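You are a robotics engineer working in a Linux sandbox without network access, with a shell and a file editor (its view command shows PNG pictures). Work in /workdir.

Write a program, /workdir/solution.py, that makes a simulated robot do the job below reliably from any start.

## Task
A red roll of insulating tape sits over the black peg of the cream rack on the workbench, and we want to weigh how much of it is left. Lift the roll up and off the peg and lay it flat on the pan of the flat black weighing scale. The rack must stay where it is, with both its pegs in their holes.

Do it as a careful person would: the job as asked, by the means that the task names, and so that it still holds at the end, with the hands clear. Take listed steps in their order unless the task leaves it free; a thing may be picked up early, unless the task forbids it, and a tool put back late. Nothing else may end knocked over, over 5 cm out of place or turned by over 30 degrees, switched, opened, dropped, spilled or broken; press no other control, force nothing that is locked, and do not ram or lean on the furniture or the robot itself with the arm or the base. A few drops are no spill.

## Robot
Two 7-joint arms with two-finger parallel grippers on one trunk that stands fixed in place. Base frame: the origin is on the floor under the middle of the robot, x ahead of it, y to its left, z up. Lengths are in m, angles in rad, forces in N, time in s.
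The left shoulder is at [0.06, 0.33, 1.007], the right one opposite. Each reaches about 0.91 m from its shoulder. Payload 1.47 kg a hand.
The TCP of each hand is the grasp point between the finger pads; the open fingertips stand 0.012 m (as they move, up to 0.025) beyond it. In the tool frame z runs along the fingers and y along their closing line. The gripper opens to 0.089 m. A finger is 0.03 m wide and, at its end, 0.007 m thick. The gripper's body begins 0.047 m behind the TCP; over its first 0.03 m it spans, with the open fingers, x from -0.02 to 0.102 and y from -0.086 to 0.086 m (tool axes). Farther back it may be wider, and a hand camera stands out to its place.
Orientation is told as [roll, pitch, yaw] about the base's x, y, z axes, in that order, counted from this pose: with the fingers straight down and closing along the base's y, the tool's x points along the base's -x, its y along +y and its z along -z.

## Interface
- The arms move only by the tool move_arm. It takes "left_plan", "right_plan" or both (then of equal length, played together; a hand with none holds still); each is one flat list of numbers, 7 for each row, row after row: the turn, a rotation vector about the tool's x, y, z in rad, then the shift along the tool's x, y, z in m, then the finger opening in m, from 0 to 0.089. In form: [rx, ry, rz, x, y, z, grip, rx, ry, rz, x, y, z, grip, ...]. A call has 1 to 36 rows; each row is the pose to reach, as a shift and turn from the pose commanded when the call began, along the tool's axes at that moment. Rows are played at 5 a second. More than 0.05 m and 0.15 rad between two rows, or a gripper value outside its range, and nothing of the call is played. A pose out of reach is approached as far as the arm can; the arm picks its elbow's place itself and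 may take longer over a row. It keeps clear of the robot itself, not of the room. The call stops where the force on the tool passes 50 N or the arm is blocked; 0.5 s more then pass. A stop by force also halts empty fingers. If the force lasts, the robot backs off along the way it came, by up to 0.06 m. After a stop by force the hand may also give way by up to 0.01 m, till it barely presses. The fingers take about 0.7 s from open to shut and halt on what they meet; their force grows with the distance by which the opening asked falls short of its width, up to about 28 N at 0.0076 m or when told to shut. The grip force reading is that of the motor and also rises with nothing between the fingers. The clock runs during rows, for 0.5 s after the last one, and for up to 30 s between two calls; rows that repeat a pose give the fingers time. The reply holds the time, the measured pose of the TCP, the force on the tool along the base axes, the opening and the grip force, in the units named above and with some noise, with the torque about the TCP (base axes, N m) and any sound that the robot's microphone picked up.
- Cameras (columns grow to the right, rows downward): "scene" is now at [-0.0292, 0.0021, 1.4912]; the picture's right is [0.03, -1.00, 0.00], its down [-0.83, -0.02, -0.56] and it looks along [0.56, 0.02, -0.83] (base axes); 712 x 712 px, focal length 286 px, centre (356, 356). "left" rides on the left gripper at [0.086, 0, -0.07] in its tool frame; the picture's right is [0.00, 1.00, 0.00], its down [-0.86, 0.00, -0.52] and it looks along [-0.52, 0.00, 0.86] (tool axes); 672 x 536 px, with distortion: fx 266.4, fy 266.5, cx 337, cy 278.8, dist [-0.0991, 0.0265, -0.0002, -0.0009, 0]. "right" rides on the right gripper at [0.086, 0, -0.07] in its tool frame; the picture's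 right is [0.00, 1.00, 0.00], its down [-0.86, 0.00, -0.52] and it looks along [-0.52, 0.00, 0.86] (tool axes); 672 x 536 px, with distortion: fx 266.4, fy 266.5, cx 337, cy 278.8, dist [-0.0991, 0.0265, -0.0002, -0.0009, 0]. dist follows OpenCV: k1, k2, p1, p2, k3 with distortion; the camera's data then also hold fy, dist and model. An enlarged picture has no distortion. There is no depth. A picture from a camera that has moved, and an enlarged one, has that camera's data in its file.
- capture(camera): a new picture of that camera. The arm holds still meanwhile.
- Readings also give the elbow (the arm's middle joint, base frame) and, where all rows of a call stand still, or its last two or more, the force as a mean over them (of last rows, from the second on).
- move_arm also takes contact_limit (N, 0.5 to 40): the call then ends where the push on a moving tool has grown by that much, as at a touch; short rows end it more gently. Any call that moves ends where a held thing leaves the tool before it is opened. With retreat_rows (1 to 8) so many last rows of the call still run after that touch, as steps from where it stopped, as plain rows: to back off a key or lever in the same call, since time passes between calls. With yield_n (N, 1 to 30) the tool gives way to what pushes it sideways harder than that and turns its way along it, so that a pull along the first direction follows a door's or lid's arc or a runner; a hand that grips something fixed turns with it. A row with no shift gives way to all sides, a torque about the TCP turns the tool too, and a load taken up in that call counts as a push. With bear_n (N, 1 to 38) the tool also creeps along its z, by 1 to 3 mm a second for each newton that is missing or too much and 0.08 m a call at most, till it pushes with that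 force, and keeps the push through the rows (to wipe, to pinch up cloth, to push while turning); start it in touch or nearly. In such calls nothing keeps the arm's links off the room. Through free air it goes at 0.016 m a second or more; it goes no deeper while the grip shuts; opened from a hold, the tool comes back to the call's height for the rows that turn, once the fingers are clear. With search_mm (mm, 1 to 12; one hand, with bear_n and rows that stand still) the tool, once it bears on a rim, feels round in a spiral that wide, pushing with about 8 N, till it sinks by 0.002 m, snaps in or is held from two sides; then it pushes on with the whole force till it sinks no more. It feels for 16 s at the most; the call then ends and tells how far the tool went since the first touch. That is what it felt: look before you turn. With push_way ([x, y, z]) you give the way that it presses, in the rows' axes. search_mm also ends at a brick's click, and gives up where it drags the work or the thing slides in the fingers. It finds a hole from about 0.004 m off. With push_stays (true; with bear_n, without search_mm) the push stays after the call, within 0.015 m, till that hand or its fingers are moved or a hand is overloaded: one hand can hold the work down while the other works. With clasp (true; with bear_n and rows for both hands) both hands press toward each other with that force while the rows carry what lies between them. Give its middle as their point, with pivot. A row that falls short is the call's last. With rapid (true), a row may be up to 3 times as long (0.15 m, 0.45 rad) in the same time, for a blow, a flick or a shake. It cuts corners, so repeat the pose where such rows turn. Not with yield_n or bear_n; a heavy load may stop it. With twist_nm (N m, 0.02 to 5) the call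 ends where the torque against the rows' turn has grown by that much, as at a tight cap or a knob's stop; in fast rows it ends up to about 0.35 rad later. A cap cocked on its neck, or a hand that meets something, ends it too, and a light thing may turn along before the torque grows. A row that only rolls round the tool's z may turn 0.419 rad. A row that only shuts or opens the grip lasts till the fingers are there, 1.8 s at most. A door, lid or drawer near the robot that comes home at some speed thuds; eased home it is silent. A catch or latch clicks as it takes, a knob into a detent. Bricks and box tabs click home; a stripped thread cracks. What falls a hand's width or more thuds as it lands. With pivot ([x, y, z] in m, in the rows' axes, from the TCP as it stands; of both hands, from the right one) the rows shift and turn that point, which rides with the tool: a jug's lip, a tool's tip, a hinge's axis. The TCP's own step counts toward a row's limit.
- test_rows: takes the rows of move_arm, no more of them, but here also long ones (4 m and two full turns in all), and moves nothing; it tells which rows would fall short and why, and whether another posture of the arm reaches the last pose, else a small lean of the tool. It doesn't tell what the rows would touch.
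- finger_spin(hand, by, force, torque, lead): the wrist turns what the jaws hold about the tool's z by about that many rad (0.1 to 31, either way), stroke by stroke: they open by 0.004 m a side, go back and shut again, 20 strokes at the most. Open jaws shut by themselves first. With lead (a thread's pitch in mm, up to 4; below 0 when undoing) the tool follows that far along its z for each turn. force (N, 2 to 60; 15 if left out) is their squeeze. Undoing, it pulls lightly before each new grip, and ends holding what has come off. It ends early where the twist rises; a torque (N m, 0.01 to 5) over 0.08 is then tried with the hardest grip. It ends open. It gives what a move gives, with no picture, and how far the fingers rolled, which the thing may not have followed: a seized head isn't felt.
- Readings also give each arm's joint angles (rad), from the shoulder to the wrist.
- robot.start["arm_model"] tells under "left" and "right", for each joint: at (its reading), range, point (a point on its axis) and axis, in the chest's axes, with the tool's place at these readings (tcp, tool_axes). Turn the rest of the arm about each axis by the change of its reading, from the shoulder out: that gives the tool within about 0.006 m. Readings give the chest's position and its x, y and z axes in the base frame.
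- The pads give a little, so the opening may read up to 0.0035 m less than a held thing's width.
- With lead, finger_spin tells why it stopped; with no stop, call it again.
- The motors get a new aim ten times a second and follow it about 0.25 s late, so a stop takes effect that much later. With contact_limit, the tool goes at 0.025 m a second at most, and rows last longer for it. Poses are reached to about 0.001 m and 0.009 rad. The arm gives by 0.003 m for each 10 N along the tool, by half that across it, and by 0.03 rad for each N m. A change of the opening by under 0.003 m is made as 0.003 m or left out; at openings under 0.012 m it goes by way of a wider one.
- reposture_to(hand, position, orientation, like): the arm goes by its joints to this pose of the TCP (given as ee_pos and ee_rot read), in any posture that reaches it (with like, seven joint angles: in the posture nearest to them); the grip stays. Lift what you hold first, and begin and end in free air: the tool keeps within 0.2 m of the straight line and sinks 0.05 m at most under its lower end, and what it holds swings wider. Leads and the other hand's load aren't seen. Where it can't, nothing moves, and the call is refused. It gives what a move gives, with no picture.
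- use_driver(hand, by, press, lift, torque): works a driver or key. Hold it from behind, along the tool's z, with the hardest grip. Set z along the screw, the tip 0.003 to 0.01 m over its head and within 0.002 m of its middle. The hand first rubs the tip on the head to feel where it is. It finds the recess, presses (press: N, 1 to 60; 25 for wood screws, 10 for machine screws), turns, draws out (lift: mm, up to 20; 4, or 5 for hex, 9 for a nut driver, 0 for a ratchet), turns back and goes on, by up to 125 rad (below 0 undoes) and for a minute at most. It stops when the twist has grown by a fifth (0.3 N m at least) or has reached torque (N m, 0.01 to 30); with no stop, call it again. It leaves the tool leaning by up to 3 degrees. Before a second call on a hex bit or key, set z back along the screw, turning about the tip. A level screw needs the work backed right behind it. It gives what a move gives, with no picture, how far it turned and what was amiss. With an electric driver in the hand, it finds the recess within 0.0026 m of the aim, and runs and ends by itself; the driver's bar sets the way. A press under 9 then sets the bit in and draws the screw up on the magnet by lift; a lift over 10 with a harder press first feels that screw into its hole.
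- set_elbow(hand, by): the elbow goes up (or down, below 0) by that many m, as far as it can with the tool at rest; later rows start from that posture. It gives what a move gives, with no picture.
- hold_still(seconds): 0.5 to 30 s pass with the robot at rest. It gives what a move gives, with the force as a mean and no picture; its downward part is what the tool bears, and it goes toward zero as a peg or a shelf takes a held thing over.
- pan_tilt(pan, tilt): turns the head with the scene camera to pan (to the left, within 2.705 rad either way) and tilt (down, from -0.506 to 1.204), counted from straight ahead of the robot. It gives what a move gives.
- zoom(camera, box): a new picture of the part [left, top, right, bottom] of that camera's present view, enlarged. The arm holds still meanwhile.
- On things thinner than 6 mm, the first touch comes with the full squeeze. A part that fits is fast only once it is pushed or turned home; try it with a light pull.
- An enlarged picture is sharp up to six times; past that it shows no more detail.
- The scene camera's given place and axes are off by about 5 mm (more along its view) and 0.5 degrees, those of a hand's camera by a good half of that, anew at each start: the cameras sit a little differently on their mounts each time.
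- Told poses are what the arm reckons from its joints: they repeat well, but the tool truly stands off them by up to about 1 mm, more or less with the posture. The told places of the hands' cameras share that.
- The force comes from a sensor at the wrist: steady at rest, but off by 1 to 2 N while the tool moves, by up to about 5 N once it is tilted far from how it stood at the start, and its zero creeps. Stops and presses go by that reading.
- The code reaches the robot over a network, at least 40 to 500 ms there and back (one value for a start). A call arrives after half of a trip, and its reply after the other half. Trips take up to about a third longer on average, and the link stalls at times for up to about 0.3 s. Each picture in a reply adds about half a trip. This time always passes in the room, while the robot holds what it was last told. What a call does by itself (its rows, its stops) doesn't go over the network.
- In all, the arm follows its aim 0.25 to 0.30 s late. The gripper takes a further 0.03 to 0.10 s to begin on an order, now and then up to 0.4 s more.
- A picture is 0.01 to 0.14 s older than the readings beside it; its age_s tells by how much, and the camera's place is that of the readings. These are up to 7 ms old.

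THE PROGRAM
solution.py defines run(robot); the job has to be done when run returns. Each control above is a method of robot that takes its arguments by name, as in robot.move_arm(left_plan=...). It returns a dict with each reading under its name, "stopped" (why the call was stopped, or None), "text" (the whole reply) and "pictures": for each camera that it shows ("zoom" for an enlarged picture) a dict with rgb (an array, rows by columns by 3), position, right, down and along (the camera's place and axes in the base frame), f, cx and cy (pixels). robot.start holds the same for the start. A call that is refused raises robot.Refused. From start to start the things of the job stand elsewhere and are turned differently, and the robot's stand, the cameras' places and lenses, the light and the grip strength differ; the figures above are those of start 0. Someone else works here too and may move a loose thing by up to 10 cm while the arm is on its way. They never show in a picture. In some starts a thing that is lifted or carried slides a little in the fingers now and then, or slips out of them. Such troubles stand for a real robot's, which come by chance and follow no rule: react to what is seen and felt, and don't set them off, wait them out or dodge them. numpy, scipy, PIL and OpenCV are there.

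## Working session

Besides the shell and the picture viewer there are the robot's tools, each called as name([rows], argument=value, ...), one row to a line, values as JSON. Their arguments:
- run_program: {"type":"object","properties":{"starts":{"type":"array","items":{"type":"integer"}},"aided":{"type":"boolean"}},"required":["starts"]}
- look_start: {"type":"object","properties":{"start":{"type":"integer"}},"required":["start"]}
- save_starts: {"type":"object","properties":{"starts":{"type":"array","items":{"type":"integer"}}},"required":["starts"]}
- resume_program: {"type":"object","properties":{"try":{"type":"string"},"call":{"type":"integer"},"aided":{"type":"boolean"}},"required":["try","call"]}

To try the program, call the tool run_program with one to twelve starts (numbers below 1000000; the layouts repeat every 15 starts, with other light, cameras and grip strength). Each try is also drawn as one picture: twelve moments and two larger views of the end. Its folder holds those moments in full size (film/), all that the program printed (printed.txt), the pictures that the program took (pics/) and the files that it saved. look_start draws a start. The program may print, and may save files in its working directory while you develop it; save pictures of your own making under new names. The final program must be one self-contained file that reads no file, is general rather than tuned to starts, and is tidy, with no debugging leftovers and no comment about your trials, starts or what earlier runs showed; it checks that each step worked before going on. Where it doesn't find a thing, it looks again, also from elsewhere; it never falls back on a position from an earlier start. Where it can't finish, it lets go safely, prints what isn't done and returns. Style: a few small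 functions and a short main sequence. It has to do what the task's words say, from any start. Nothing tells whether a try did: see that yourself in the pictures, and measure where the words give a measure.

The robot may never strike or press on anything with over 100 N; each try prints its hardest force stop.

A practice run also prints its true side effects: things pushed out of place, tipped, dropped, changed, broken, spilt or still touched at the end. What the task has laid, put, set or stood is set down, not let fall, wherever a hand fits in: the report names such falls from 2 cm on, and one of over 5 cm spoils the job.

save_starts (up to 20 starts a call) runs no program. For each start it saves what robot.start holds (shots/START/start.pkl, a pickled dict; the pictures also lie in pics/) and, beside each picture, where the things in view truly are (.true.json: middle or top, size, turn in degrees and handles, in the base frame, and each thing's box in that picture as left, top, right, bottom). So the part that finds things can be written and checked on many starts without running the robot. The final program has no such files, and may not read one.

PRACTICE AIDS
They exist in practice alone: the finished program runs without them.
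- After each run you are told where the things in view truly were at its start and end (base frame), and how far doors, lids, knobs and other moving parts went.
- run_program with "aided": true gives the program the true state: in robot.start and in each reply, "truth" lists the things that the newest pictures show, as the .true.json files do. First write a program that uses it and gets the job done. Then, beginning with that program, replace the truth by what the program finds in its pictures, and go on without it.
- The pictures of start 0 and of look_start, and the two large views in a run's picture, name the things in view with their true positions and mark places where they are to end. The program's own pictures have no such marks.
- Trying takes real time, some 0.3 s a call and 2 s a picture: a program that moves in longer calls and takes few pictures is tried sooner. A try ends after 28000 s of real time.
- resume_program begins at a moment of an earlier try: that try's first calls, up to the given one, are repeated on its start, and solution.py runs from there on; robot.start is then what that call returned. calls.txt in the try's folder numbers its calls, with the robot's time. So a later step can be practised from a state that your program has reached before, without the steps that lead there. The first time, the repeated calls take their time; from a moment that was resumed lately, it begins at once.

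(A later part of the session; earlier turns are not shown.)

View /workdir/runs/006_start29/film.png

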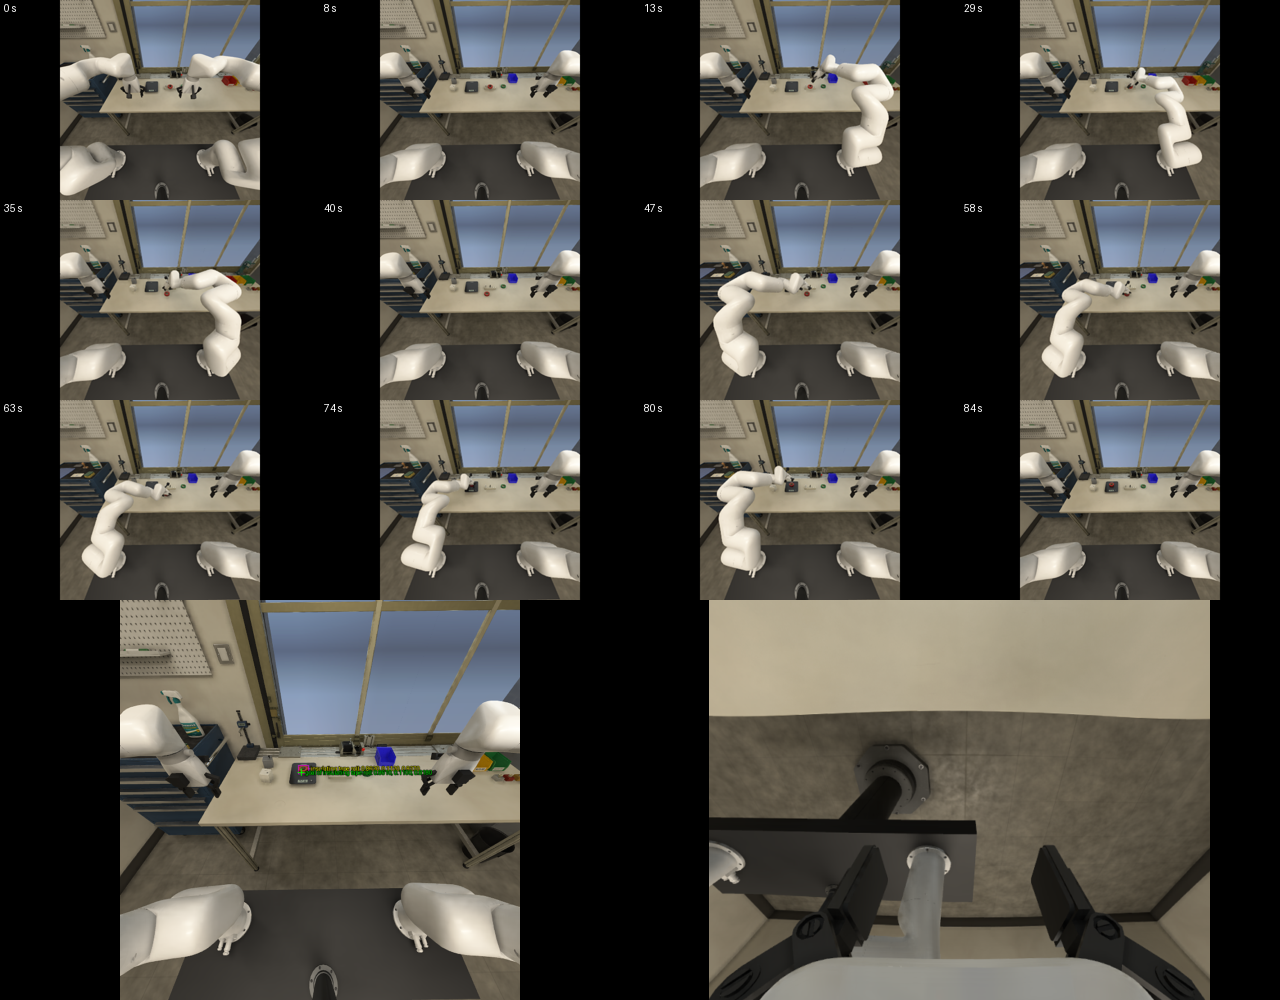

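run_program(starts=[30,31,32,33,34,35,36,37,38,39,40,41], aided=true)

```text
start 30: the program ran to its end; ended at 50 s after 27 calls; force stops 0; side effects: none; picture: runs/007_start30/film.png
truly, at the start (base frame, m): insulating tape roll middle [0.583, -0.08, 0.831], turned -90.0 degrees; bench scale pan top [0.631, 0.16, 0.818], turned -90.0 degrees; bench scale tare button middle [0.527, 0.105, 0.819], slid to -0.0 (shut 0.0, open 0.002); bench scale middle [0.613, 0.16, 0.809], turned -90.0 degrees; dowel pin middle [0.583, -0.08, 0.831], turned -90.0 degrees; dowel pin middle [0.583, -0.024, 0.831], turned -90.0 degrees; pin rack middle [0.583, -0.08, 0.811], turned -90.0 degrees; insulating tape roll middle [0.613, -0.26, 0.809], turned -90.0 degrees
truly, at the end (base frame, m): insulating tape roll middle [0.637, 0.161, 0.827], turned -69.0 degrees; bench scale pan top [0.631, 0.16, 0.818], turned -90.0 degrees; insulating tape roll middle [0.613, -0.26, 0.809], turned -90.0 degrees; bench scale tare button middle [0.527, 0.105, 0.819], slid to -0.0 (shut 0.0, open 0.002); bench scale middle [0.613, 0.16, 0.809], turned -90.0 degrees
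truly, parts that move: bench scale tare button slides from 0 (shut) to 2 (open) mm: -0 at the start, -0 to -0 on the way, -0 at the end
Done: the red roll lies flat on the pan of the scale.

start 31: the program ran to its end; ended at 62 s after 46 calls; force stops 0; side effects: none; picture: runs/007_start31/film.png
truly, at the start (base frame, m): insulating tape roll middle [0.69, -0.264, 0.831], turned -90.0 degrees; bench scale pan top [0.738, -0.024, 0.818], turned -90.0 degrees; dowel pin middle [0.69, -0.264, 0.831], turned -90.0 degrees; dowel pin middle [0.69, -0.208, 0.831], turned -90.0 degrees; bench scale tare button middle [0.634, -0.079, 0.819], slid to -0.0 (shut 0.0, open 0.002); pin rack middle [0.69, -0.264, 0.811], turned -90.0 degrees
truly, at the end (base frame, m): insulating tape roll middle [0.744, -0.023, 0.827], turned -138.0 degrees; bench scale pan top [0.738, -0.024, 0.818], turned -90.0 degrees; dowel pin middle [0.69, -0.264, 0.831], turned -90.0 degrees; insulating tape roll middle [0.72, -0.444, 0.809], turned -90.0 degrees; pin rack middle [0.69, -0.264, 0.811], turned -90.0 degrees; dowel pin middle [0.69, -0.208, 0.831], turned -90.0 degrees
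truly, parts that move: bench scale tare button slides from 0 (shut) to 2 (open) mm: -0 at the start, -0 to -0 on the way, -0 at the end; vise release button slides from 0 (shut) to 6 (open) mm: -0 at the start, -0 to -0 on the way, -0 at the end; vise jaw slides from 0 (shut) to 97 (open) mm: 61.6 at the start, 61.6 to 61.6 on the way, 61.6 at the end
SLIP 24.6 [0.689, -0.267, 0.89]
Done: the red roll lies flat on the pan of the scale.

start 32: the program ran to its end; ended at 77 s after 44 calls; force stops 0; side effects: none; picture: runs/007_start32/film.png
truly, at the start (base frame, m): insulating tape roll middle [0.559, -0.13, 0.831], turned -90.0 degrees; bench scale pan top [0.607, 0.11, 0.818], turned -90.0 degrees; bench scale tare button middle [0.503, 0.055, 0.819], slid to -0.0 (shut 0.0, open 0.002); dowel pin middle [0.559, -0.13, 0.831], turned -90.0 degrees; dowel pin middle [0.559, -0.074, 0.831], turned -90.0 degrees; bench scale middle [0.589, 0.11, 0.809], turned -90.0 degrees; pin rack middle [0.559, -0.13, 0.811], turned -90.0 degrees; insulating tape roll middle [0.589, -0.31, 0.809], turned -90.0 degrees
truly, at the end (base frame, m): insulating tape roll middle [0.612, 0.111, 0.827], turned -73.0 degrees; bench scale pan top [0.607, 0.11, 0.818], turned -90.0 degrees; insulating tape roll middle [0.589, -0.31, 0.809], turned -90.0 degrees; dowel pin middle [0.559, -0.13, 0.831], turned -90.0 degrees; pin rack middle [0.559, -0.13, 0.811], turned -90.0 degrees
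truly, parts that move: bench scale tare button slides from 0 (shut) to 2 (open) mm: -0 at the start, -0 to -0 on the way, -0 at the end
SLIP 31.4 [0.56, -0.13, 0.884]
Done: the red roll lies flat on the pan of the scale.

start 33: the program ran to its end; ended at 41 s after 27 calls; force stops 0; side effects: none; picture: runs/007_start33/film.png
truly, at the start (base frame, m): insulating tape roll middle [0.74, -0.24, 0.831], turned -90.0 degrees; bench scale pan top [0.788, 0.0, 0.818], turned -90.0 degrees; bench scale tare button middle [0.684, -0.055, 0.819], slid to -0.0 (shut 0.0, open 0.002); dowel pin middle [0.74, -0.24, 0.831], turned -90.0 degrees; pin rack middle [0.74, -0.24, 0.811], turned -90.0 degrees; dowel pin middle [0.74, -0.184, 0.831], turned -90.0 degrees; bench scale middle [0.77, 0.0, 0.809], turned -90.0 degrees; insulating tape roll middle [0.77, -0.42, 0.809], turned -90.0 degrees
truly, at the end (base frame, m): insulating tape roll middle [0.787, -0.005, 0.827], turned -125.0 degrees; bench scale pan top [0.788, 0.0, 0.818], turned -90.0 degrees
truly, parts that move: bench scale tare button slides from 0 (shut) to 2 (open) mm: -0 at the start, -0 to -0 on the way, -0 at the end; vise release button slides from 0 (shut) to 6 (open) mm: -0 at the start, -0 to -0 on the way, -0 at the end; vise jaw slides from 0 (shut) to 97 (open) mm: 61.6 at the start, 61.6 to 61.6 on the way, 61.6 at the end
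Done: the red roll lies flat on the pan of the scale.

start 34: the program ran to its end; ended at 46 s after 27 calls; force stops 0; side effects: none; picture: runs/007_start34/film.png
truly, at the start (base frame, m): insulating tape roll middle [0.69, -0.252, 0.831], turned -90.0 degrees; bench scale pan top [0.738, -0.012, 0.818], turned -90.0 degrees; dowel pin middle [0.69, -0.252, 0.831], turned -90.0 degrees; dowel pin middle [0.69, -0.196, 0.831], turned -90.0 degrees; bench scale middle [0.72, -0.012, 0.809], turned -90.0 degrees; pin rack middle [0.69, -0.252, 0.811], turned -90.0 degrees; insulating tape roll middle [0.72, -0.432, 0.809], turned -90.0 degrees
truly, at the end (base frame, m): insulating tape roll middle [0.744, -0.018, 0.827], turned -116.0 degrees; bench scale pan top [0.738, -0.012, 0.818], turned -90.0 degrees; dowel pin middle [0.69, -0.252, 0.831], turned -90.0 degrees; insulating tape roll middle [0.72, -0.432, 0.809], turned -90.0 degrees; pin rack middle [0.69, -0.252, 0.811], turned -90.0 degrees; dowel pin middle [0.69, -0.196, 0.831], turned -90.0 degrees
truly, parts that move: bench scale tare button slides from 0 (shut) to 2 (open) mm: -0 at the start, -0 to -0 on the way, -0 at the end; vise jaw slides from 0 (shut) to 97 (open) mm: 61.6 at the start, 61.6 to 61.6 on the way, 61.6 at the end
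Done: the red roll lies flat on the pan of the scale.

start 35: the program ran to its end; ended at 76 s after 45 calls; force stops 0; side effects: none; picture: runs/007_start35/film.png
truly, at the start (base frame, m): insulating tape roll middle [0.477, -0.08, 0.831], turned -90.0 degrees; bench scale pan top [0.525, 0.16, 0.818], turned -90.0 degrees; dowel pin middle [0.477, -0.08, 0.831], turned -90.0 degrees; bench scale tare button middle [0.421, 0.105, 0.819], slid to -0.0 (shut 0.0, open 0.002); dowel pin middle [0.477, -0.024, 0.831], turned -90.0 degrees; pin rack middle [0.477, -0.08, 0.811], turned -90.0 degrees; bench scale middle [0.507, 0.16, 0.809], turned -90.0 degrees; insulating tape roll middle [0.507, -0.26, 0.809], turned -90.0 degrees
truly, at the end (base frame, m): insulating tape roll middle [0.524, 0.154, 0.827], turned -107.0 degrees; bench scale pan top [0.525, 0.16, 0.818], turned -90.0 degrees; insulating tape roll middle [0.507, -0.26, 0.809], turned -90.0 degrees; bench scale middle [0.507, 0.16, 0.809], turned -90.0 degrees; bench scale tare button middle [0.421, 0.105, 0.819], slid to -0.0 (shut 0.0, open 0.002); test block middle [0.745, 0.39, 0.834], turned -102.0 degrees; dowel pin middle [0.477, -0.08, 0.831], turned -90.0 degrees; pin rack middle [0.477, -0.08, 0.811], turned -90.0 degrees
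truly, parts that move: bench scale tare button slides from 0 (shut) to 2 (open) mm: -0 at the start, -0 to -0 on the way, -0 at the end
SLIP 32.0 [0.51, 0.069, 0.89]
Done: the red roll lies flat on the pan of the scale.

start 36: the program ran to its end; ended at 73 s after 45 calls; force stops 0; side effects: none; picture: runs/007_start36/film.png
truly, at the start (base frame, m): insulating tape roll middle [0.69, -0.185, 0.831], turned -90.0 degrees; bench scale pan top [0.738, 0.055, 0.818], turned -90.0 degrees; bench scale tare button middle [0.634, 0.0, 0.819], slid to -0.0 (shut 0.0, open 0.002); dowel pin middle [0.69, -0.185, 0.831], turned -90.0 degrees; dowel pin middle [0.69, -0.129, 0.831], turned -90.0 degrees
truly, at the end (base frame, m): insulating tape roll middle [0.744, 0.056, 0.827], turned -35.0 degrees; bench scale pan top [0.738, 0.055, 0.818], turned -90.0 degrees; insulating tape roll middle [0.72, -0.365, 0.809], turned -90.0 degrees; dowel pin middle [0.69, -0.185, 0.831], turned -90.0 degrees
truly, parts that move: bench scale tare button slides from 0 (shut) to 2 (open) mm: -0 at the start, -0 to -0 on the way, -0 at the end; vise release button slides from 0 (shut) to 6 (open) mm: -0 at the start, -0 to -0 on the way, -0 at the end; vise jaw slides from 0 (shut) to 97 (open) mm: 61.6 at the start, 61.6 to 61.6 on the way, 61.6 at the end
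SLIP 29.9 [0.715, -0.053, 0.896]
Done: the red roll lies flat on the pan of the scale.

start 37: the program ran to its end; ended at 107 s after 65 calls; force stops 0; side effects: none; picture: runs/007_start37/film.png
truly, at the start (base frame, m): insulating tape roll middle [0.822, -0.18, 0.831], turned -90.0 degrees; bench scale pan top [0.87, 0.06, 0.818], turned -90.0 degrees; dowel pin middle [0.822, -0.18, 0.831], turned -90.0 degrees; pin rack middle [0.822, -0.18, 0.811], turned -90.0 degrees; dowel pin middle [0.822, -0.124, 0.831], turned -90.0 degrees
truly, at the end (base frame, m): insulating tape roll middle [0.878, 0.058, 0.827], turned -109.0 degrees; bench scale pan top [0.87, 0.06, 0.818], turned -90.0 degrees
truly, parts that move: bench scale tare button slides from 0 (shut) to 2 (open) mm: -0 at the start, -0 to -0 on the way, -0 at the end; vise release button slides from 0 (shut) to 6 (open) mm: -0 at the start, -0 to -0 on the way, -0 at the end; vise jaw slides from 0 (shut) to 97 (open) mm: 61.6 at the start, 61.6 to 61.6 on the way, 61.6 at the end; vise handle turns from 0 (shut) to 360 (open) degrees: 0 at the start, 0 to 0 on the way, 0 at the end; sash lever turns from 0 (shut) to 80 (open) degrees: -0 at the start, -0 to -0 on the way, -0 at the end
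SLIP 34.0 [0.705, -0.121, 0.898]
SLIP 60.7 [0.715, -0.108, 0.868]
Done: the red roll lies flat on the pan of the scale.

start 38: the program ran to its end; ended at 45 s after 27 calls; force stops 0; side effects: none; picture: runs/007_start38/film.png
truly, at the start (base frame, m): insulating tape roll middle [0.64, -0.25, 0.831], turned -90.0 degrees; bench scale pan top [0.688, -0.01, 0.818], turned -90.0 degrees; bench scale tare button middle [0.584, -0.065, 0.819], slid to -0.0 (shut 0.0, open 0.002); dowel pin middle [0.64, -0.25, 0.831], turned -90.0 degrees; insulating tape roll middle [0.67, -0.43, 0.809], turned -90.0 degrees; pin rack middle [0.64, -0.25, 0.811], turned -90.0 degrees; bench scale middle [0.67, -0.01, 0.809], turned -90.0 degrees; dowel pin middle [0.64, -0.194, 0.831], turned -90.0 degrees; test block middle [0.745, 0.34, 0.834], turned -102.0 degrees
truly, at the end (base frame, m): insulating tape roll middle [0.688, -0.01, 0.827], turned -113.0 degrees; bench scale pan top [0.688, -0.01, 0.818], turned -90.0 degrees; insulating tape roll middle [0.67, -0.43, 0.809], turned -90.0 degrees; dowel pin middle [0.64, -0.25, 0.831], turned -90.0 degrees; pin rack middle [0.64, -0.25, 0.811], turned -90.0 degrees; dowel pin middle [0.64, -0.194, 0.831], turned -90.0 degrees; test block middle [0.745, 0.34, 0.834], turned -102.0 degrees
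truly, parts that move: bench scale tare button slides from 0 (shut) to 2 (open) mm: -0 at the start, -0 to -0 on the way, -0 at the end; vise release button slides from 0 (shut) to 6 (open) mm: -0 at the start, -0 to -0 on the way, -0 at the end; vise jaw slides from 0 (shut) to 97 (open) mm: 61.6 at the start, 61.6 to 61.6 on the way, 61.6 at the end
Done: the red roll lies flat on the pan of the scale.

start 39: the program ran to its end; ended at 41 s after 27 calls; force stops 0; side effects: none; picture: runs/007_start39/film.png
truly, at the start (base frame, m): insulating tape roll middle [0.69, -0.079, 0.831], turned -90.0 degrees; bench scale pan top [0.738, 0.161, 0.818], turned -90.0 degrees; bench scale tare button middle [0.634, 0.106, 0.819], slid to -0.0 (shut 0.0, open 0.002); dowel pin middle [0.69, -0.079, 0.831], turned -90.0 degrees; pin rack middle [0.69, -0.079, 0.811], turned -90.0 degrees; dowel pin middle [0.69, -0.023, 0.831], turned -90.0 degrees; insulating tape roll middle [0.72, -0.259, 0.809], turned -90.0 degrees; bench scale middle [0.72, 0.161, 0.809], turned -90.0 degrees
truly, at the end (base frame, m): insulating tape roll middle [0.74, 0.166, 0.827], turned -60.0 degrees; bench scale pan top [0.738, 0.161, 0.818], turned -90.0 degrees; insulating tape roll middle [0.72, -0.259, 0.809], turned -90.0 degrees
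truly, parts that move: bench scale tare button slides from 0 (shut) to 2 (open) mm: -0 at the start, -0 to -0 on the way, -0 at the end
Done: the red roll lies flat on the pan of the scale.

start 40: the program ran to its end; ended at 94 s after 65 calls; force stops 0; side effects: tape red tipped; picture: runs/007_start40/film.png
truly, at the start (base frame, m): insulating tape roll middle [0.562, -0.13, 0.831], turned -90.0 degrees; bench scale pan top [0.61, 0.11, 0.818], turned -90.0 degrees; dowel pin middle [0.562, -0.13, 0.831], turned -90.0 degrees; pin rack middle [0.562, -0.13, 0.811], turned -90.0 degrees; dowel pin middle [0.562, -0.074, 0.831], turned -90.0 degrees; insulating tape roll middle [0.592, -0.31, 0.809], turned -90.0 degrees; bench scale tare button middle [0.506, 0.055, 0.819], slid to -0.0 (shut 0.0, open 0.002); bench scale middle [0.592, 0.11, 0.809], turned -90.0 degrees
truly, at the end (base frame, m): insulating tape roll middle [0.613, 0.114, 0.827], turned -179.0 degrees; bench scale pan top [0.61, 0.11, 0.818], turned -90.0 degrees; insulating tape roll middle [0.592, -0.31, 0.809], turned -90.0 degrees; dowel pin middle [0.562, -0.13, 0.831], turned -90.0 degrees; pin rack middle [0.562, -0.13, 0.811], turned -90.0 degrees
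truly, parts that move: bench scale tare button slides from 0 (shut) to 2 (open) mm: -0 at the start, -0 to -0 on the way, -0 at the end
SLIP 30.7 [0.591, -0.015, 0.895]
SLIP 55.6 [0.566, -0.034, 0.905]
Done: the red roll lies flat on the pan of the scale.

start 41: the program ran to its end; ended at 43 s after 30 calls; force stops 0; side effects: none; picture: runs/007_start41/film.png
truly, at the start (base frame, m): insulating tape roll middle [0.74, -0.323, 0.831], turned -90.0 degrees; bench scale pan top [0.788, -0.083, 0.818], turned -90.0 degrees; bench scale tare button middle [0.684, -0.138, 0.819], slid to -0.0 (shut 0.0, open 0.002); dowel pin middle [0.74, -0.323, 0.831], turned -90.0 degrees; bench scale middle [0.77, -0.083, 0.809], turned -90.0 degrees; pin rack middle [0.74, -0.323, 0.811], turned -90.0 degrees; dowel pin middle [0.74, -0.267, 0.831], turned -90.0 degrees; insulating tape roll middle [0.77, -0.503, 0.809], turned -90.0 degrees
truly, at the end (base frame, m): insulating tape roll middle [0.792, -0.084, 0.827], turned -20.0 degrees; bench scale pan top [0.788, -0.083, 0.818], turned -90.0 degrees; dowel pin middle [0.74, -0.323, 0.831], turned -90.0 degrees; pin rack middle [0.74, -0.323, 0.811], turned -90.0 degrees; dowel pin middle [0.74, -0.267, 0.831], turned -90.0 degrees
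truly, parts that move: bench scale tare button slides from 0 (shut) to 2 (open) mm: -0 at the start, -0 to -0 on the way, -0 at the end; vise release button slides from 0 (shut) to 6 (open) mm: -0 at the start, -0 to -0 on the way, -0 at the end; vise jaw slides from 0 (shut) to 97 (open) mm: 61.6 at the start, 61.6 to 61.6 on the way, 61.6 at the end; vise handle turns from 0 (shut) to 360 (open) degrees: 0 at the start, 0 to 0 on the way, 0 at the end
Done: the red roll lies flat on the pan of the scale.
```

run_program(starts=[42,43,44,45,46,47,48,49,50,51,52,53], aided=true)

```text
start 42: the program ran to its end; ended at 50 s after 30 calls; force stops 0; side effects: none; picture: runs/008_start42/film.png
truly, at the start (base frame, m): insulating tape roll middle [0.725, -0.08, 0.831], turned -90.0 degrees; bench scale pan top [0.773, 0.16, 0.818], turned -90.0 degrees; bench scale tare button middle [0.669, 0.105, 0.819], slid to -0.0 (shut 0.0, open 0.002); bench scale middle [0.755, 0.16, 0.809], turned -90.0 degrees
truly, at the end (base frame, m): insulating tape roll middle [0.779, 0.164, 0.827], turned -41.0 degrees; bench scale pan top [0.773, 0.16, 0.818], turned -90.0 degrees
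truly, parts that move: bench scale tare button slides from 0 (shut) to 2 (open) mm: -0 at the start, -0 to -0 on the way, -0 at the end; vise release button slides from 0 (shut) to 6 (open) mm: -0 at the start, -0 to -0 on the way, -0 at the end; vise jaw slides from 0 (shut) to 97 (open) mm: 61.6 at the start, 61.6 to 61.6 on the way, 61.6 at the end
Done: the red roll lies flat on the pan of the scale.

start 43: the program ran to its end; ended at 73 s after 44 calls; force stops 0; side effects: none; picture: runs/008_start43/film.png
truly, at the start (base frame, m): insulating tape roll middle [0.518, -0.08, 0.831], turned -90.0 degrees; bench scale pan top [0.566, 0.16, 0.818], turned -90.0 degrees; dowel pin middle [0.518, -0.08, 0.831], turned -90.0 degrees; pin rack middle [0.518, -0.08, 0.811], turned -90.0 degrees; dowel pin middle [0.518, -0.024, 0.831], turned -90.0 degrees; insulating tape roll middle [0.548, -0.26, 0.809], turned -90.0 degrees; bench scale tare button middle [0.462, 0.105, 0.819], slid to -0.0 (shut 0.0, open 0.002); bench scale middle [0.548, 0.16, 0.809], turned -90.0 degrees
truly, at the end (base frame, m): insulating tape roll middle [0.572, 0.159, 0.827], turned -73.0 degrees; bench scale pan top [0.566, 0.16, 0.818], turned -90.0 degrees; insulating tape roll middle [0.548, -0.26, 0.809], turned -90.0 degrees; bench scale middle [0.548, 0.16, 0.809], turned -90.0 degrees; bench scale tare button middle [0.462, 0.105, 0.819], slid to -0.0 (shut 0.0, open 0.002); dowel pin middle [0.518, -0.08, 0.831], turned -90.0 degrees; pin rack middle [0.518, -0.08, 0.811], turned -90.0 degrees
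truly, parts that move: bench scale tare button slides from 0 (shut) to 2 (open) mm: -0 at the start, -0 to -0 on the way, -0 at the end
SLIP 29.7 [0.517, -0.083, 0.889]
Done: the red roll lies flat on the pan of the scale.

start 44: the program ran to its end; ended at 92 s after 60 calls; force stops 0; side effects: none; picture: runs/008_start44/film.png
truly, at the start (base frame, m): insulating tape roll middle [0.813, -0.13, 0.831], turned -90.0 degrees; bench scale pan top [0.861, 0.11, 0.818], turned -90.0 degrees; bench scale tare button middle [0.757, 0.055, 0.819], slid to -0.0 (shut 0.0, open 0.002)
truly, at the end (base frame, m): insulating tape roll middle [0.859, 0.117, 0.827], turned -114.0 degrees; bench scale pan top [0.861, 0.11, 0.818], turned -90.0 degrees
truly, parts that move: bench scale tare button slides from 0 (shut) to 2 (open) mm: -0 at the start, -0 to -0 on the way, -0 at the end; vise release button slides from 0 (shut) to 6 (open) mm: -0 at the start, -0 to -0 on the way, -0 at the end; vise jaw slides from 0 (shut) to 97 (open) mm: 61.6 at the start, 61.6 to 61.6 on the way, 61.6 at the end; vise handle turns from 0 (shut) to 360 (open) degrees: 0 at the start, 0 to 0 on the way, 0 at the end; sash lever turns from 0 (shut) to 80 (open) degrees: -0 at the start, -0 to -0 on the way, -0 at the end
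Done: the red roll lies flat on the pan of the scale.

start 45: the program ran to its end; ended at 79 s after 56 calls; force stops 0; side effects: none; picture: runs/008_start45/film.png
truly, at the start (base frame, m): insulating tape roll middle [0.583, -0.08, 0.831], turned -90.0 degrees; bench scale pan top [0.631, 0.16, 0.818], turned -90.0 degrees; dowel pin middle [0.583, -0.08, 0.831], turned -90.0 degrees; pin rack middle [0.583, -0.08, 0.811], turned -90.0 degrees; dowel pin middle [0.583, -0.024, 0.831], turned -90.0 degrees; bench scale tare button middle [0.527, 0.105, 0.819], slid to -0.0 (shut 0.0, open 0.002); insulating tape roll middle [0.613, -0.26, 0.809], turned -90.0 degrees; bench scale middle [0.613, 0.16, 0.809], turned -90.0 degrees
truly, at the end (base frame, m): insulating tape roll middle [0.635, 0.163, 0.827], turned -78.0 degrees; bench scale pan top [0.631, 0.16, 0.818], turned -90.0 degrees; insulating tape roll middle [0.613, -0.26, 0.809], turned -90.0 degrees; bench scale tare button middle [0.527, 0.105, 0.819], slid to -0.0 (shut 0.0, open 0.002); bench scale middle [0.613, 0.16, 0.809], turned -90.0 degrees
truly, parts that move: bench scale tare button slides from 0 (shut) to 2 (open) mm: -0 at the start, -0 to -0 on the way, -0 at the end
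SLIP 31.0 [0.629, 0.152, 0.891]
Done: the red roll lies flat on the pan of the scale.

start 46: the program ran to its end; ended at 75 s after 48 calls; force stops 0; side effects: none; picture: runs/008_start46/film.png
truly, at the start (base frame, m): insulating tape roll middle [0.69, -0.264, 0.831], turned -90.0 degrees; bench scale pan top [0.738, -0.024, 0.818], turned -90.0 degrees; bench scale tare button middle [0.634, -0.079, 0.819], slid to -0.0 (shut 0.0, open 0.002); bench scale middle [0.72, -0.024, 0.809], turned -90.0 degrees; dowel pin middle [0.69, -0.264, 0.831], turned -90.0 degrees; dowel pin middle [0.69, -0.208, 0.831], turned -90.0 degrees; pin rack middle [0.69, -0.264, 0.811], turned -90.0 degrees; test block middle [0.795, 0.29, 0.834], turned -102.0 degrees
truly, at the end (base frame, m): insulating tape roll middle [0.742, -0.023, 0.827], turned -114.0 degrees; bench scale pan top [0.738, -0.024, 0.818], turned -90.0 degrees; dowel pin middle [0.69, -0.264, 0.831], turned -90.0 degrees; insulating tape roll middle [0.72, -0.444, 0.809], turned -90.0 degrees; pin rack middle [0.69, -0.264, 0.811], turned -90.0 degrees; dowel pin middle [0.69, -0.208, 0.831], turned -90.0 degrees
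truly, parts that move: bench scale tare button slides from 0 (shut) to 2 (open) mm: -0 at the start, -0 to -0 on the way, -0 at the end; vise release button slides from 0 (shut) to 6 (open) mm: -0 at the start, -0 to -0 on the way, -0 at the end; vise jaw slides from 0 (shut) to 97 (open) mm: 61.6 at the start, 61.6 to 61.6 on the way, 61.6 at the end
SLIP 29.7 [0.708, -0.177, 0.895]
Done: the red roll lies flat on the pan of the scale.

start 47: the program ran to its end; ended at 40 s after 27 calls; force stops 0; side effects: none; picture: runs/008_start47/film.png
truly, at the start (base frame, m): insulating tape roll middle [0.559, -0.13, 0.831], turned -90.0 degrees; bench scale pan top [0.607, 0.11, 0.818], turned -90.0 degrees; dowel pin middle [0.559, -0.13, 0.831], turned -90.0 degrees; bench scale tare button middle [0.503, 0.055, 0.819], slid to -0.0 (shut 0.0, open 0.002); dowel pin middle [0.559, -0.074, 0.831], turned -90.0 degrees; pin rack middle [0.559, -0.13, 0.811], turned -90.0 degrees; bench scale middle [0.589, 0.11, 0.809], turned -90.0 degrees; insulating tape roll middle [0.589, -0.31, 0.809], turned -90.0 degrees
truly, at the end (base frame, m): insulating tape roll middle [0.613, 0.113, 0.827], turned -76.0 degrees; bench scale pan top [0.607, 0.11, 0.818], turned -90.0 degrees; insulating tape roll middle [0.589, -0.31, 0.809], turned -90.0 degrees; dowel pin middle [0.559, -0.13, 0.831], turned -90.0 degrees; pin rack middle [0.559, -0.13, 0.811], turned -90.0 degrees
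truly, parts that move: bench scale tare button slides from 0 (shut) to 2 (open) mm: -0 at the start, -0 to -0 on the way, -0 at the end
Done: the red roll lies flat on the pan of the scale.

start 48: the program ran to its end; ended at 41 s after 27 calls; force stops 0; side effects: none; picture: runs/008_start48/film.png
truly, at the start (base frame, m): insulating tape roll middle [0.74, -0.24, 0.831], turned -90.0 degrees; bench scale pan top [0.788, 0.0, 0.818], turned -90.0 degrees; bench scale tare button middle [0.684, -0.055, 0.819], slid to -0.0 (shut 0.0, open 0.002); bench scale middle [0.77, 0.0, 0.809], turned -90.0 degrees; dowel pin middle [0.74, -0.24, 0.831], turned -90.0 degrees
truly, at the end (base frame, m): insulating tape roll middle [0.786, 0.0, 0.827], turned -116.0 degrees; bench scale pan top [0.788, 0.0, 0.818], turned -90.0 degrees
truly, parts that move: bench scale tare button slides from 0 (shut) to 2 (open) mm: -0 at the start, -0 to -0 on the way, -0 at the end; vise release button slides from 0 (shut) to 6 (open) mm: -0 at the start, -0 to -0 on the way, -0 at the end; vise jaw slides from 0 (shut) to 97 (open) mm: 61.6 at the start, 61.6 to 61.6 on the way, 61.6 at the end
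Done: the red roll lies flat on the pan of the scale.

start 49: the program ran to its end; ended at 48 s after 27 calls; force stops 0; side effects: none; picture: runs/008_start49/film.png
truly, at the start (base frame, m): insulating tape roll middle [0.69, -0.252, 0.831], turned -90.0 degrees; bench scale pan top [0.738, -0.012, 0.818], turned -90.0 degrees; bench scale tare button middle [0.634, -0.067, 0.819], slid to -0.0 (shut 0.0, open 0.002); bench scale middle [0.72, -0.012, 0.809], turned -90.0 degrees; dowel pin middle [0.69, -0.196, 0.831], turned -90.0 degrees
truly, at the end (base frame, m): insulating tape roll middle [0.739, -0.015, 0.827], turned -115.0 degrees; bench scale pan top [0.738, -0.012, 0.818], turned -90.0 degrees; dowel pin middle [0.69, -0.252, 0.831], turned -90.0 degrees; insulating tape roll middle [0.72, -0.432, 0.809], turned -90.0 degrees; pin rack middle [0.69, -0.252, 0.811], turned -90.0 degrees; dowel pin middle [0.69, -0.196, 0.831], turned -90.0 degrees
truly, parts that move: bench scale tare button slides from 0 (shut) to 2 (open) mm: -0 at the start, -0 to -0 on the way, -0 at the end; vise release button slides from 0 (shut) to 6 (open) mm: -0 at the start, -0 to -0 on the way, -0 at the end; vise jaw slides from 0 (shut) to 97 (open) mm: 61.6 at the start, 61.6 to 61.6 on the way, 61.6 at the end
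Done: the red roll lies flat on the pan of the scale.

start 50: the program ran to its end; ended at 49 s after 27 calls; force stops 0; side effects: none; picture: runs/008_start50/film.png
truly, at the start (base frame, m): insulating tape roll middle [0.477, -0.08, 0.831], turned -90.0 degrees; bench scale pan top [0.525, 0.16, 0.818], turned -90.0 degrees; dowel pin middle [0.477, -0.08, 0.831], turned -90.0 degrees; bench scale tare button middle [0.421, 0.105, 0.819], slid to -0.0 (shut 0.0, open 0.002); bench scale middle [0.507, 0.16, 0.809], turned -90.0 degrees; pin rack middle [0.477, -0.08, 0.811], turned -90.0 degrees; dowel pin middle [0.477, -0.024, 0.831], turned -90.0 degrees; insulating tape roll middle [0.507, -0.26, 0.809], turned -90.0 degrees; test block middle [0.745, 0.39, 0.834], turned -102.0 degrees
truly, at the end (base frame, m): insulating tape roll middle [0.527, 0.164, 0.827], turned -65.0 degrees; bench scale pan top [0.525, 0.16, 0.818], turned -90.0 degrees; insulating tape roll middle [0.507, -0.26, 0.809], turned -90.0 degrees; bench scale middle [0.507, 0.16, 0.809], turned -90.0 degrees; bench scale tare button middle [0.421, 0.105, 0.819], slid to -0.0 (shut 0.0, open 0.002); test block middle [0.745, 0.39, 0.834], turned -102.0 degrees; dowel pin middle [0.477, -0.08, 0.831], turned -90.0 degrees; pin rack middle [0.477, -0.08, 0.811], turned -90.0 degrees
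truly, parts that move: bench scale tare button slides from 0 (shut) to 2 (open) mm: -0 at the start, -0 to -0 on the way, -0 at the end
Done: the red roll lies flat on the pan of the scale.

start 51: the program ran to its end; ended at 40 s after 27 calls; force stops 0; side effects: none; picture: runs/008_start51/film.png
truly, at the start (base frame, m): insulating tape roll middle [0.69, -0.185, 0.831], turned -90.0 degrees; bench scale pan top [0.738, 0.055, 0.818], turned -90.0 degrees; dowel pin middle [0.69, -0.185, 0.831], turned -90.0 degrees; dowel pin middle [0.69, -0.129, 0.831], turned -90.0 degrees; pin rack middle [0.69, -0.185, 0.811], turned -90.0 degrees; bench scale tare button middle [0.634, 0.0, 0.819], slid to -0.0 (shut 0.0, open 0.002); insulating tape roll middle [0.72, -0.365, 0.809], turned -90.0 degrees
truly, at the end (base frame, m): insulating tape roll middle [0.739, 0.055, 0.827], turned -120.0 degrees; bench scale pan top [0.738, 0.055, 0.818], turned -90.0 degrees; insulating tape roll middle [0.72, -0.365, 0.809], turned -90.0 degrees; dowel pin middle [0.69, -0.185, 0.831], turned -90.0 degrees
truly, parts that move: bench scale tare button slides from 0 (shut) to 2 (open) mm: -0 at the start, -0 to -0 on the way, -0 at the end; vise release button slides from 0 (shut) to 6 (open) mm: -0 at the start, -0 to -0 on the way, -0 at the end; vise jaw slides from 0 (shut) to 97 (open) mm: 61.6 at the start, 61.6 to 61.6 on the way, 61.6 at the end
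Done: the red roll lies flat on the pan of the scale.

start 52: the program ran to its end; ended at 81 s after 49 calls; force stops 0; side effects: none; picture: runs/008_start52/film.png
truly, at the start (base frame, m): insulating tape roll middle [0.822, -0.18, 0.831], turned -90.0 degrees; bench scale pan top [0.87, 0.06, 0.818], turned -90.0 degrees
truly, at the end (base frame, m): insulating tape roll middle [0.858, 0.06, 0.827], turned -110.0 degrees; bench scale pan top [0.87, 0.06, 0.818], turned -90.0 degrees
truly, parts that move: bench scale tare button slides from 0 (shut) to 2 (open) mm: -0 at the start, -0 to -0 on the way, -0 at the end; vise release button slides from 0 (shut) to 6 (open) mm: -0 at the start, -0 to -0 on the way, -0 at the end; vise jaw slides from 0 (shut) to 97 (open) mm: 61.6 at the start, 61.6 to 61.6 on the way, 61.6 at the end; vise handle turns from 0 (shut) to 360 (open) degrees: 0 at the start, 0 to 0 on the way, 0 at the end; sash lever turns from 0 (shut) to 80 (open) degrees: -0 at the start, -0 to -0 on the way, -0 at the end
Done: the red roll lies flat on the pan of the scale.

start 53: the program ran to its end; ended at 39 s after 27 calls; force stops 0; side effects: none; picture: runs/008_start53/film.png
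truly, at the start (base frame, m): insulating tape roll middle [0.64, -0.25, 0.831], turned -90.0 degrees; bench scale pan top [0.688, -0.01, 0.818], turned -90.0 degrees; bench scale tare button middle [0.584, -0.065, 0.819], slid to -0.0 (shut 0.0, open 0.002); dowel pin middle [0.64, -0.25, 0.831], turned -90.0 degrees; dowel pin middle [0.64, -0.194, 0.831], turned -90.0 degrees; pin rack middle [0.64, -0.25, 0.811], turned -90.0 degrees; bench scale middle [0.67, -0.01, 0.809], turned -90.0 degrees; insulating tape roll middle [0.67, -0.43, 0.809], turned -90.0 degrees
truly, at the end (base frame, m): insulating tape roll middle [0.693, -0.012, 0.827], turned -113.0 degrees; bench scale pan top [0.688, -0.01, 0.818], turned -90.0 degrees; insulating tape roll middle [0.67, -0.43, 0.809], turned -90.0 degrees; dowel pin middle [0.64, -0.25, 0.831], turned -90.0 degrees; pin rack middle [0.64, -0.25, 0.811], turned -90.0 degrees; dowel pin middle [0.64, -0.194, 0.831], turned -90.0 degrees; test block middle [0.745, 0.34, 0.834], turned -102.0 degrees
truly, parts that move: bench scale tare button slides from 0 (shut) to 2 (open) mm: -0 at the start, -0 to -0 on the way, -0 at the end; vise release button slides from 0 (shut) to 6 (open) mm: -0 at the start, -0 to -0 on the way, -0 at the end; vise jaw slides from 0 (shut) to 97 (open) mm: 61.6 at the start, 61.6 to 61.6 on the way, 61.6 at the end
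Done: the red roll lies flat on the pan of the scale.
```

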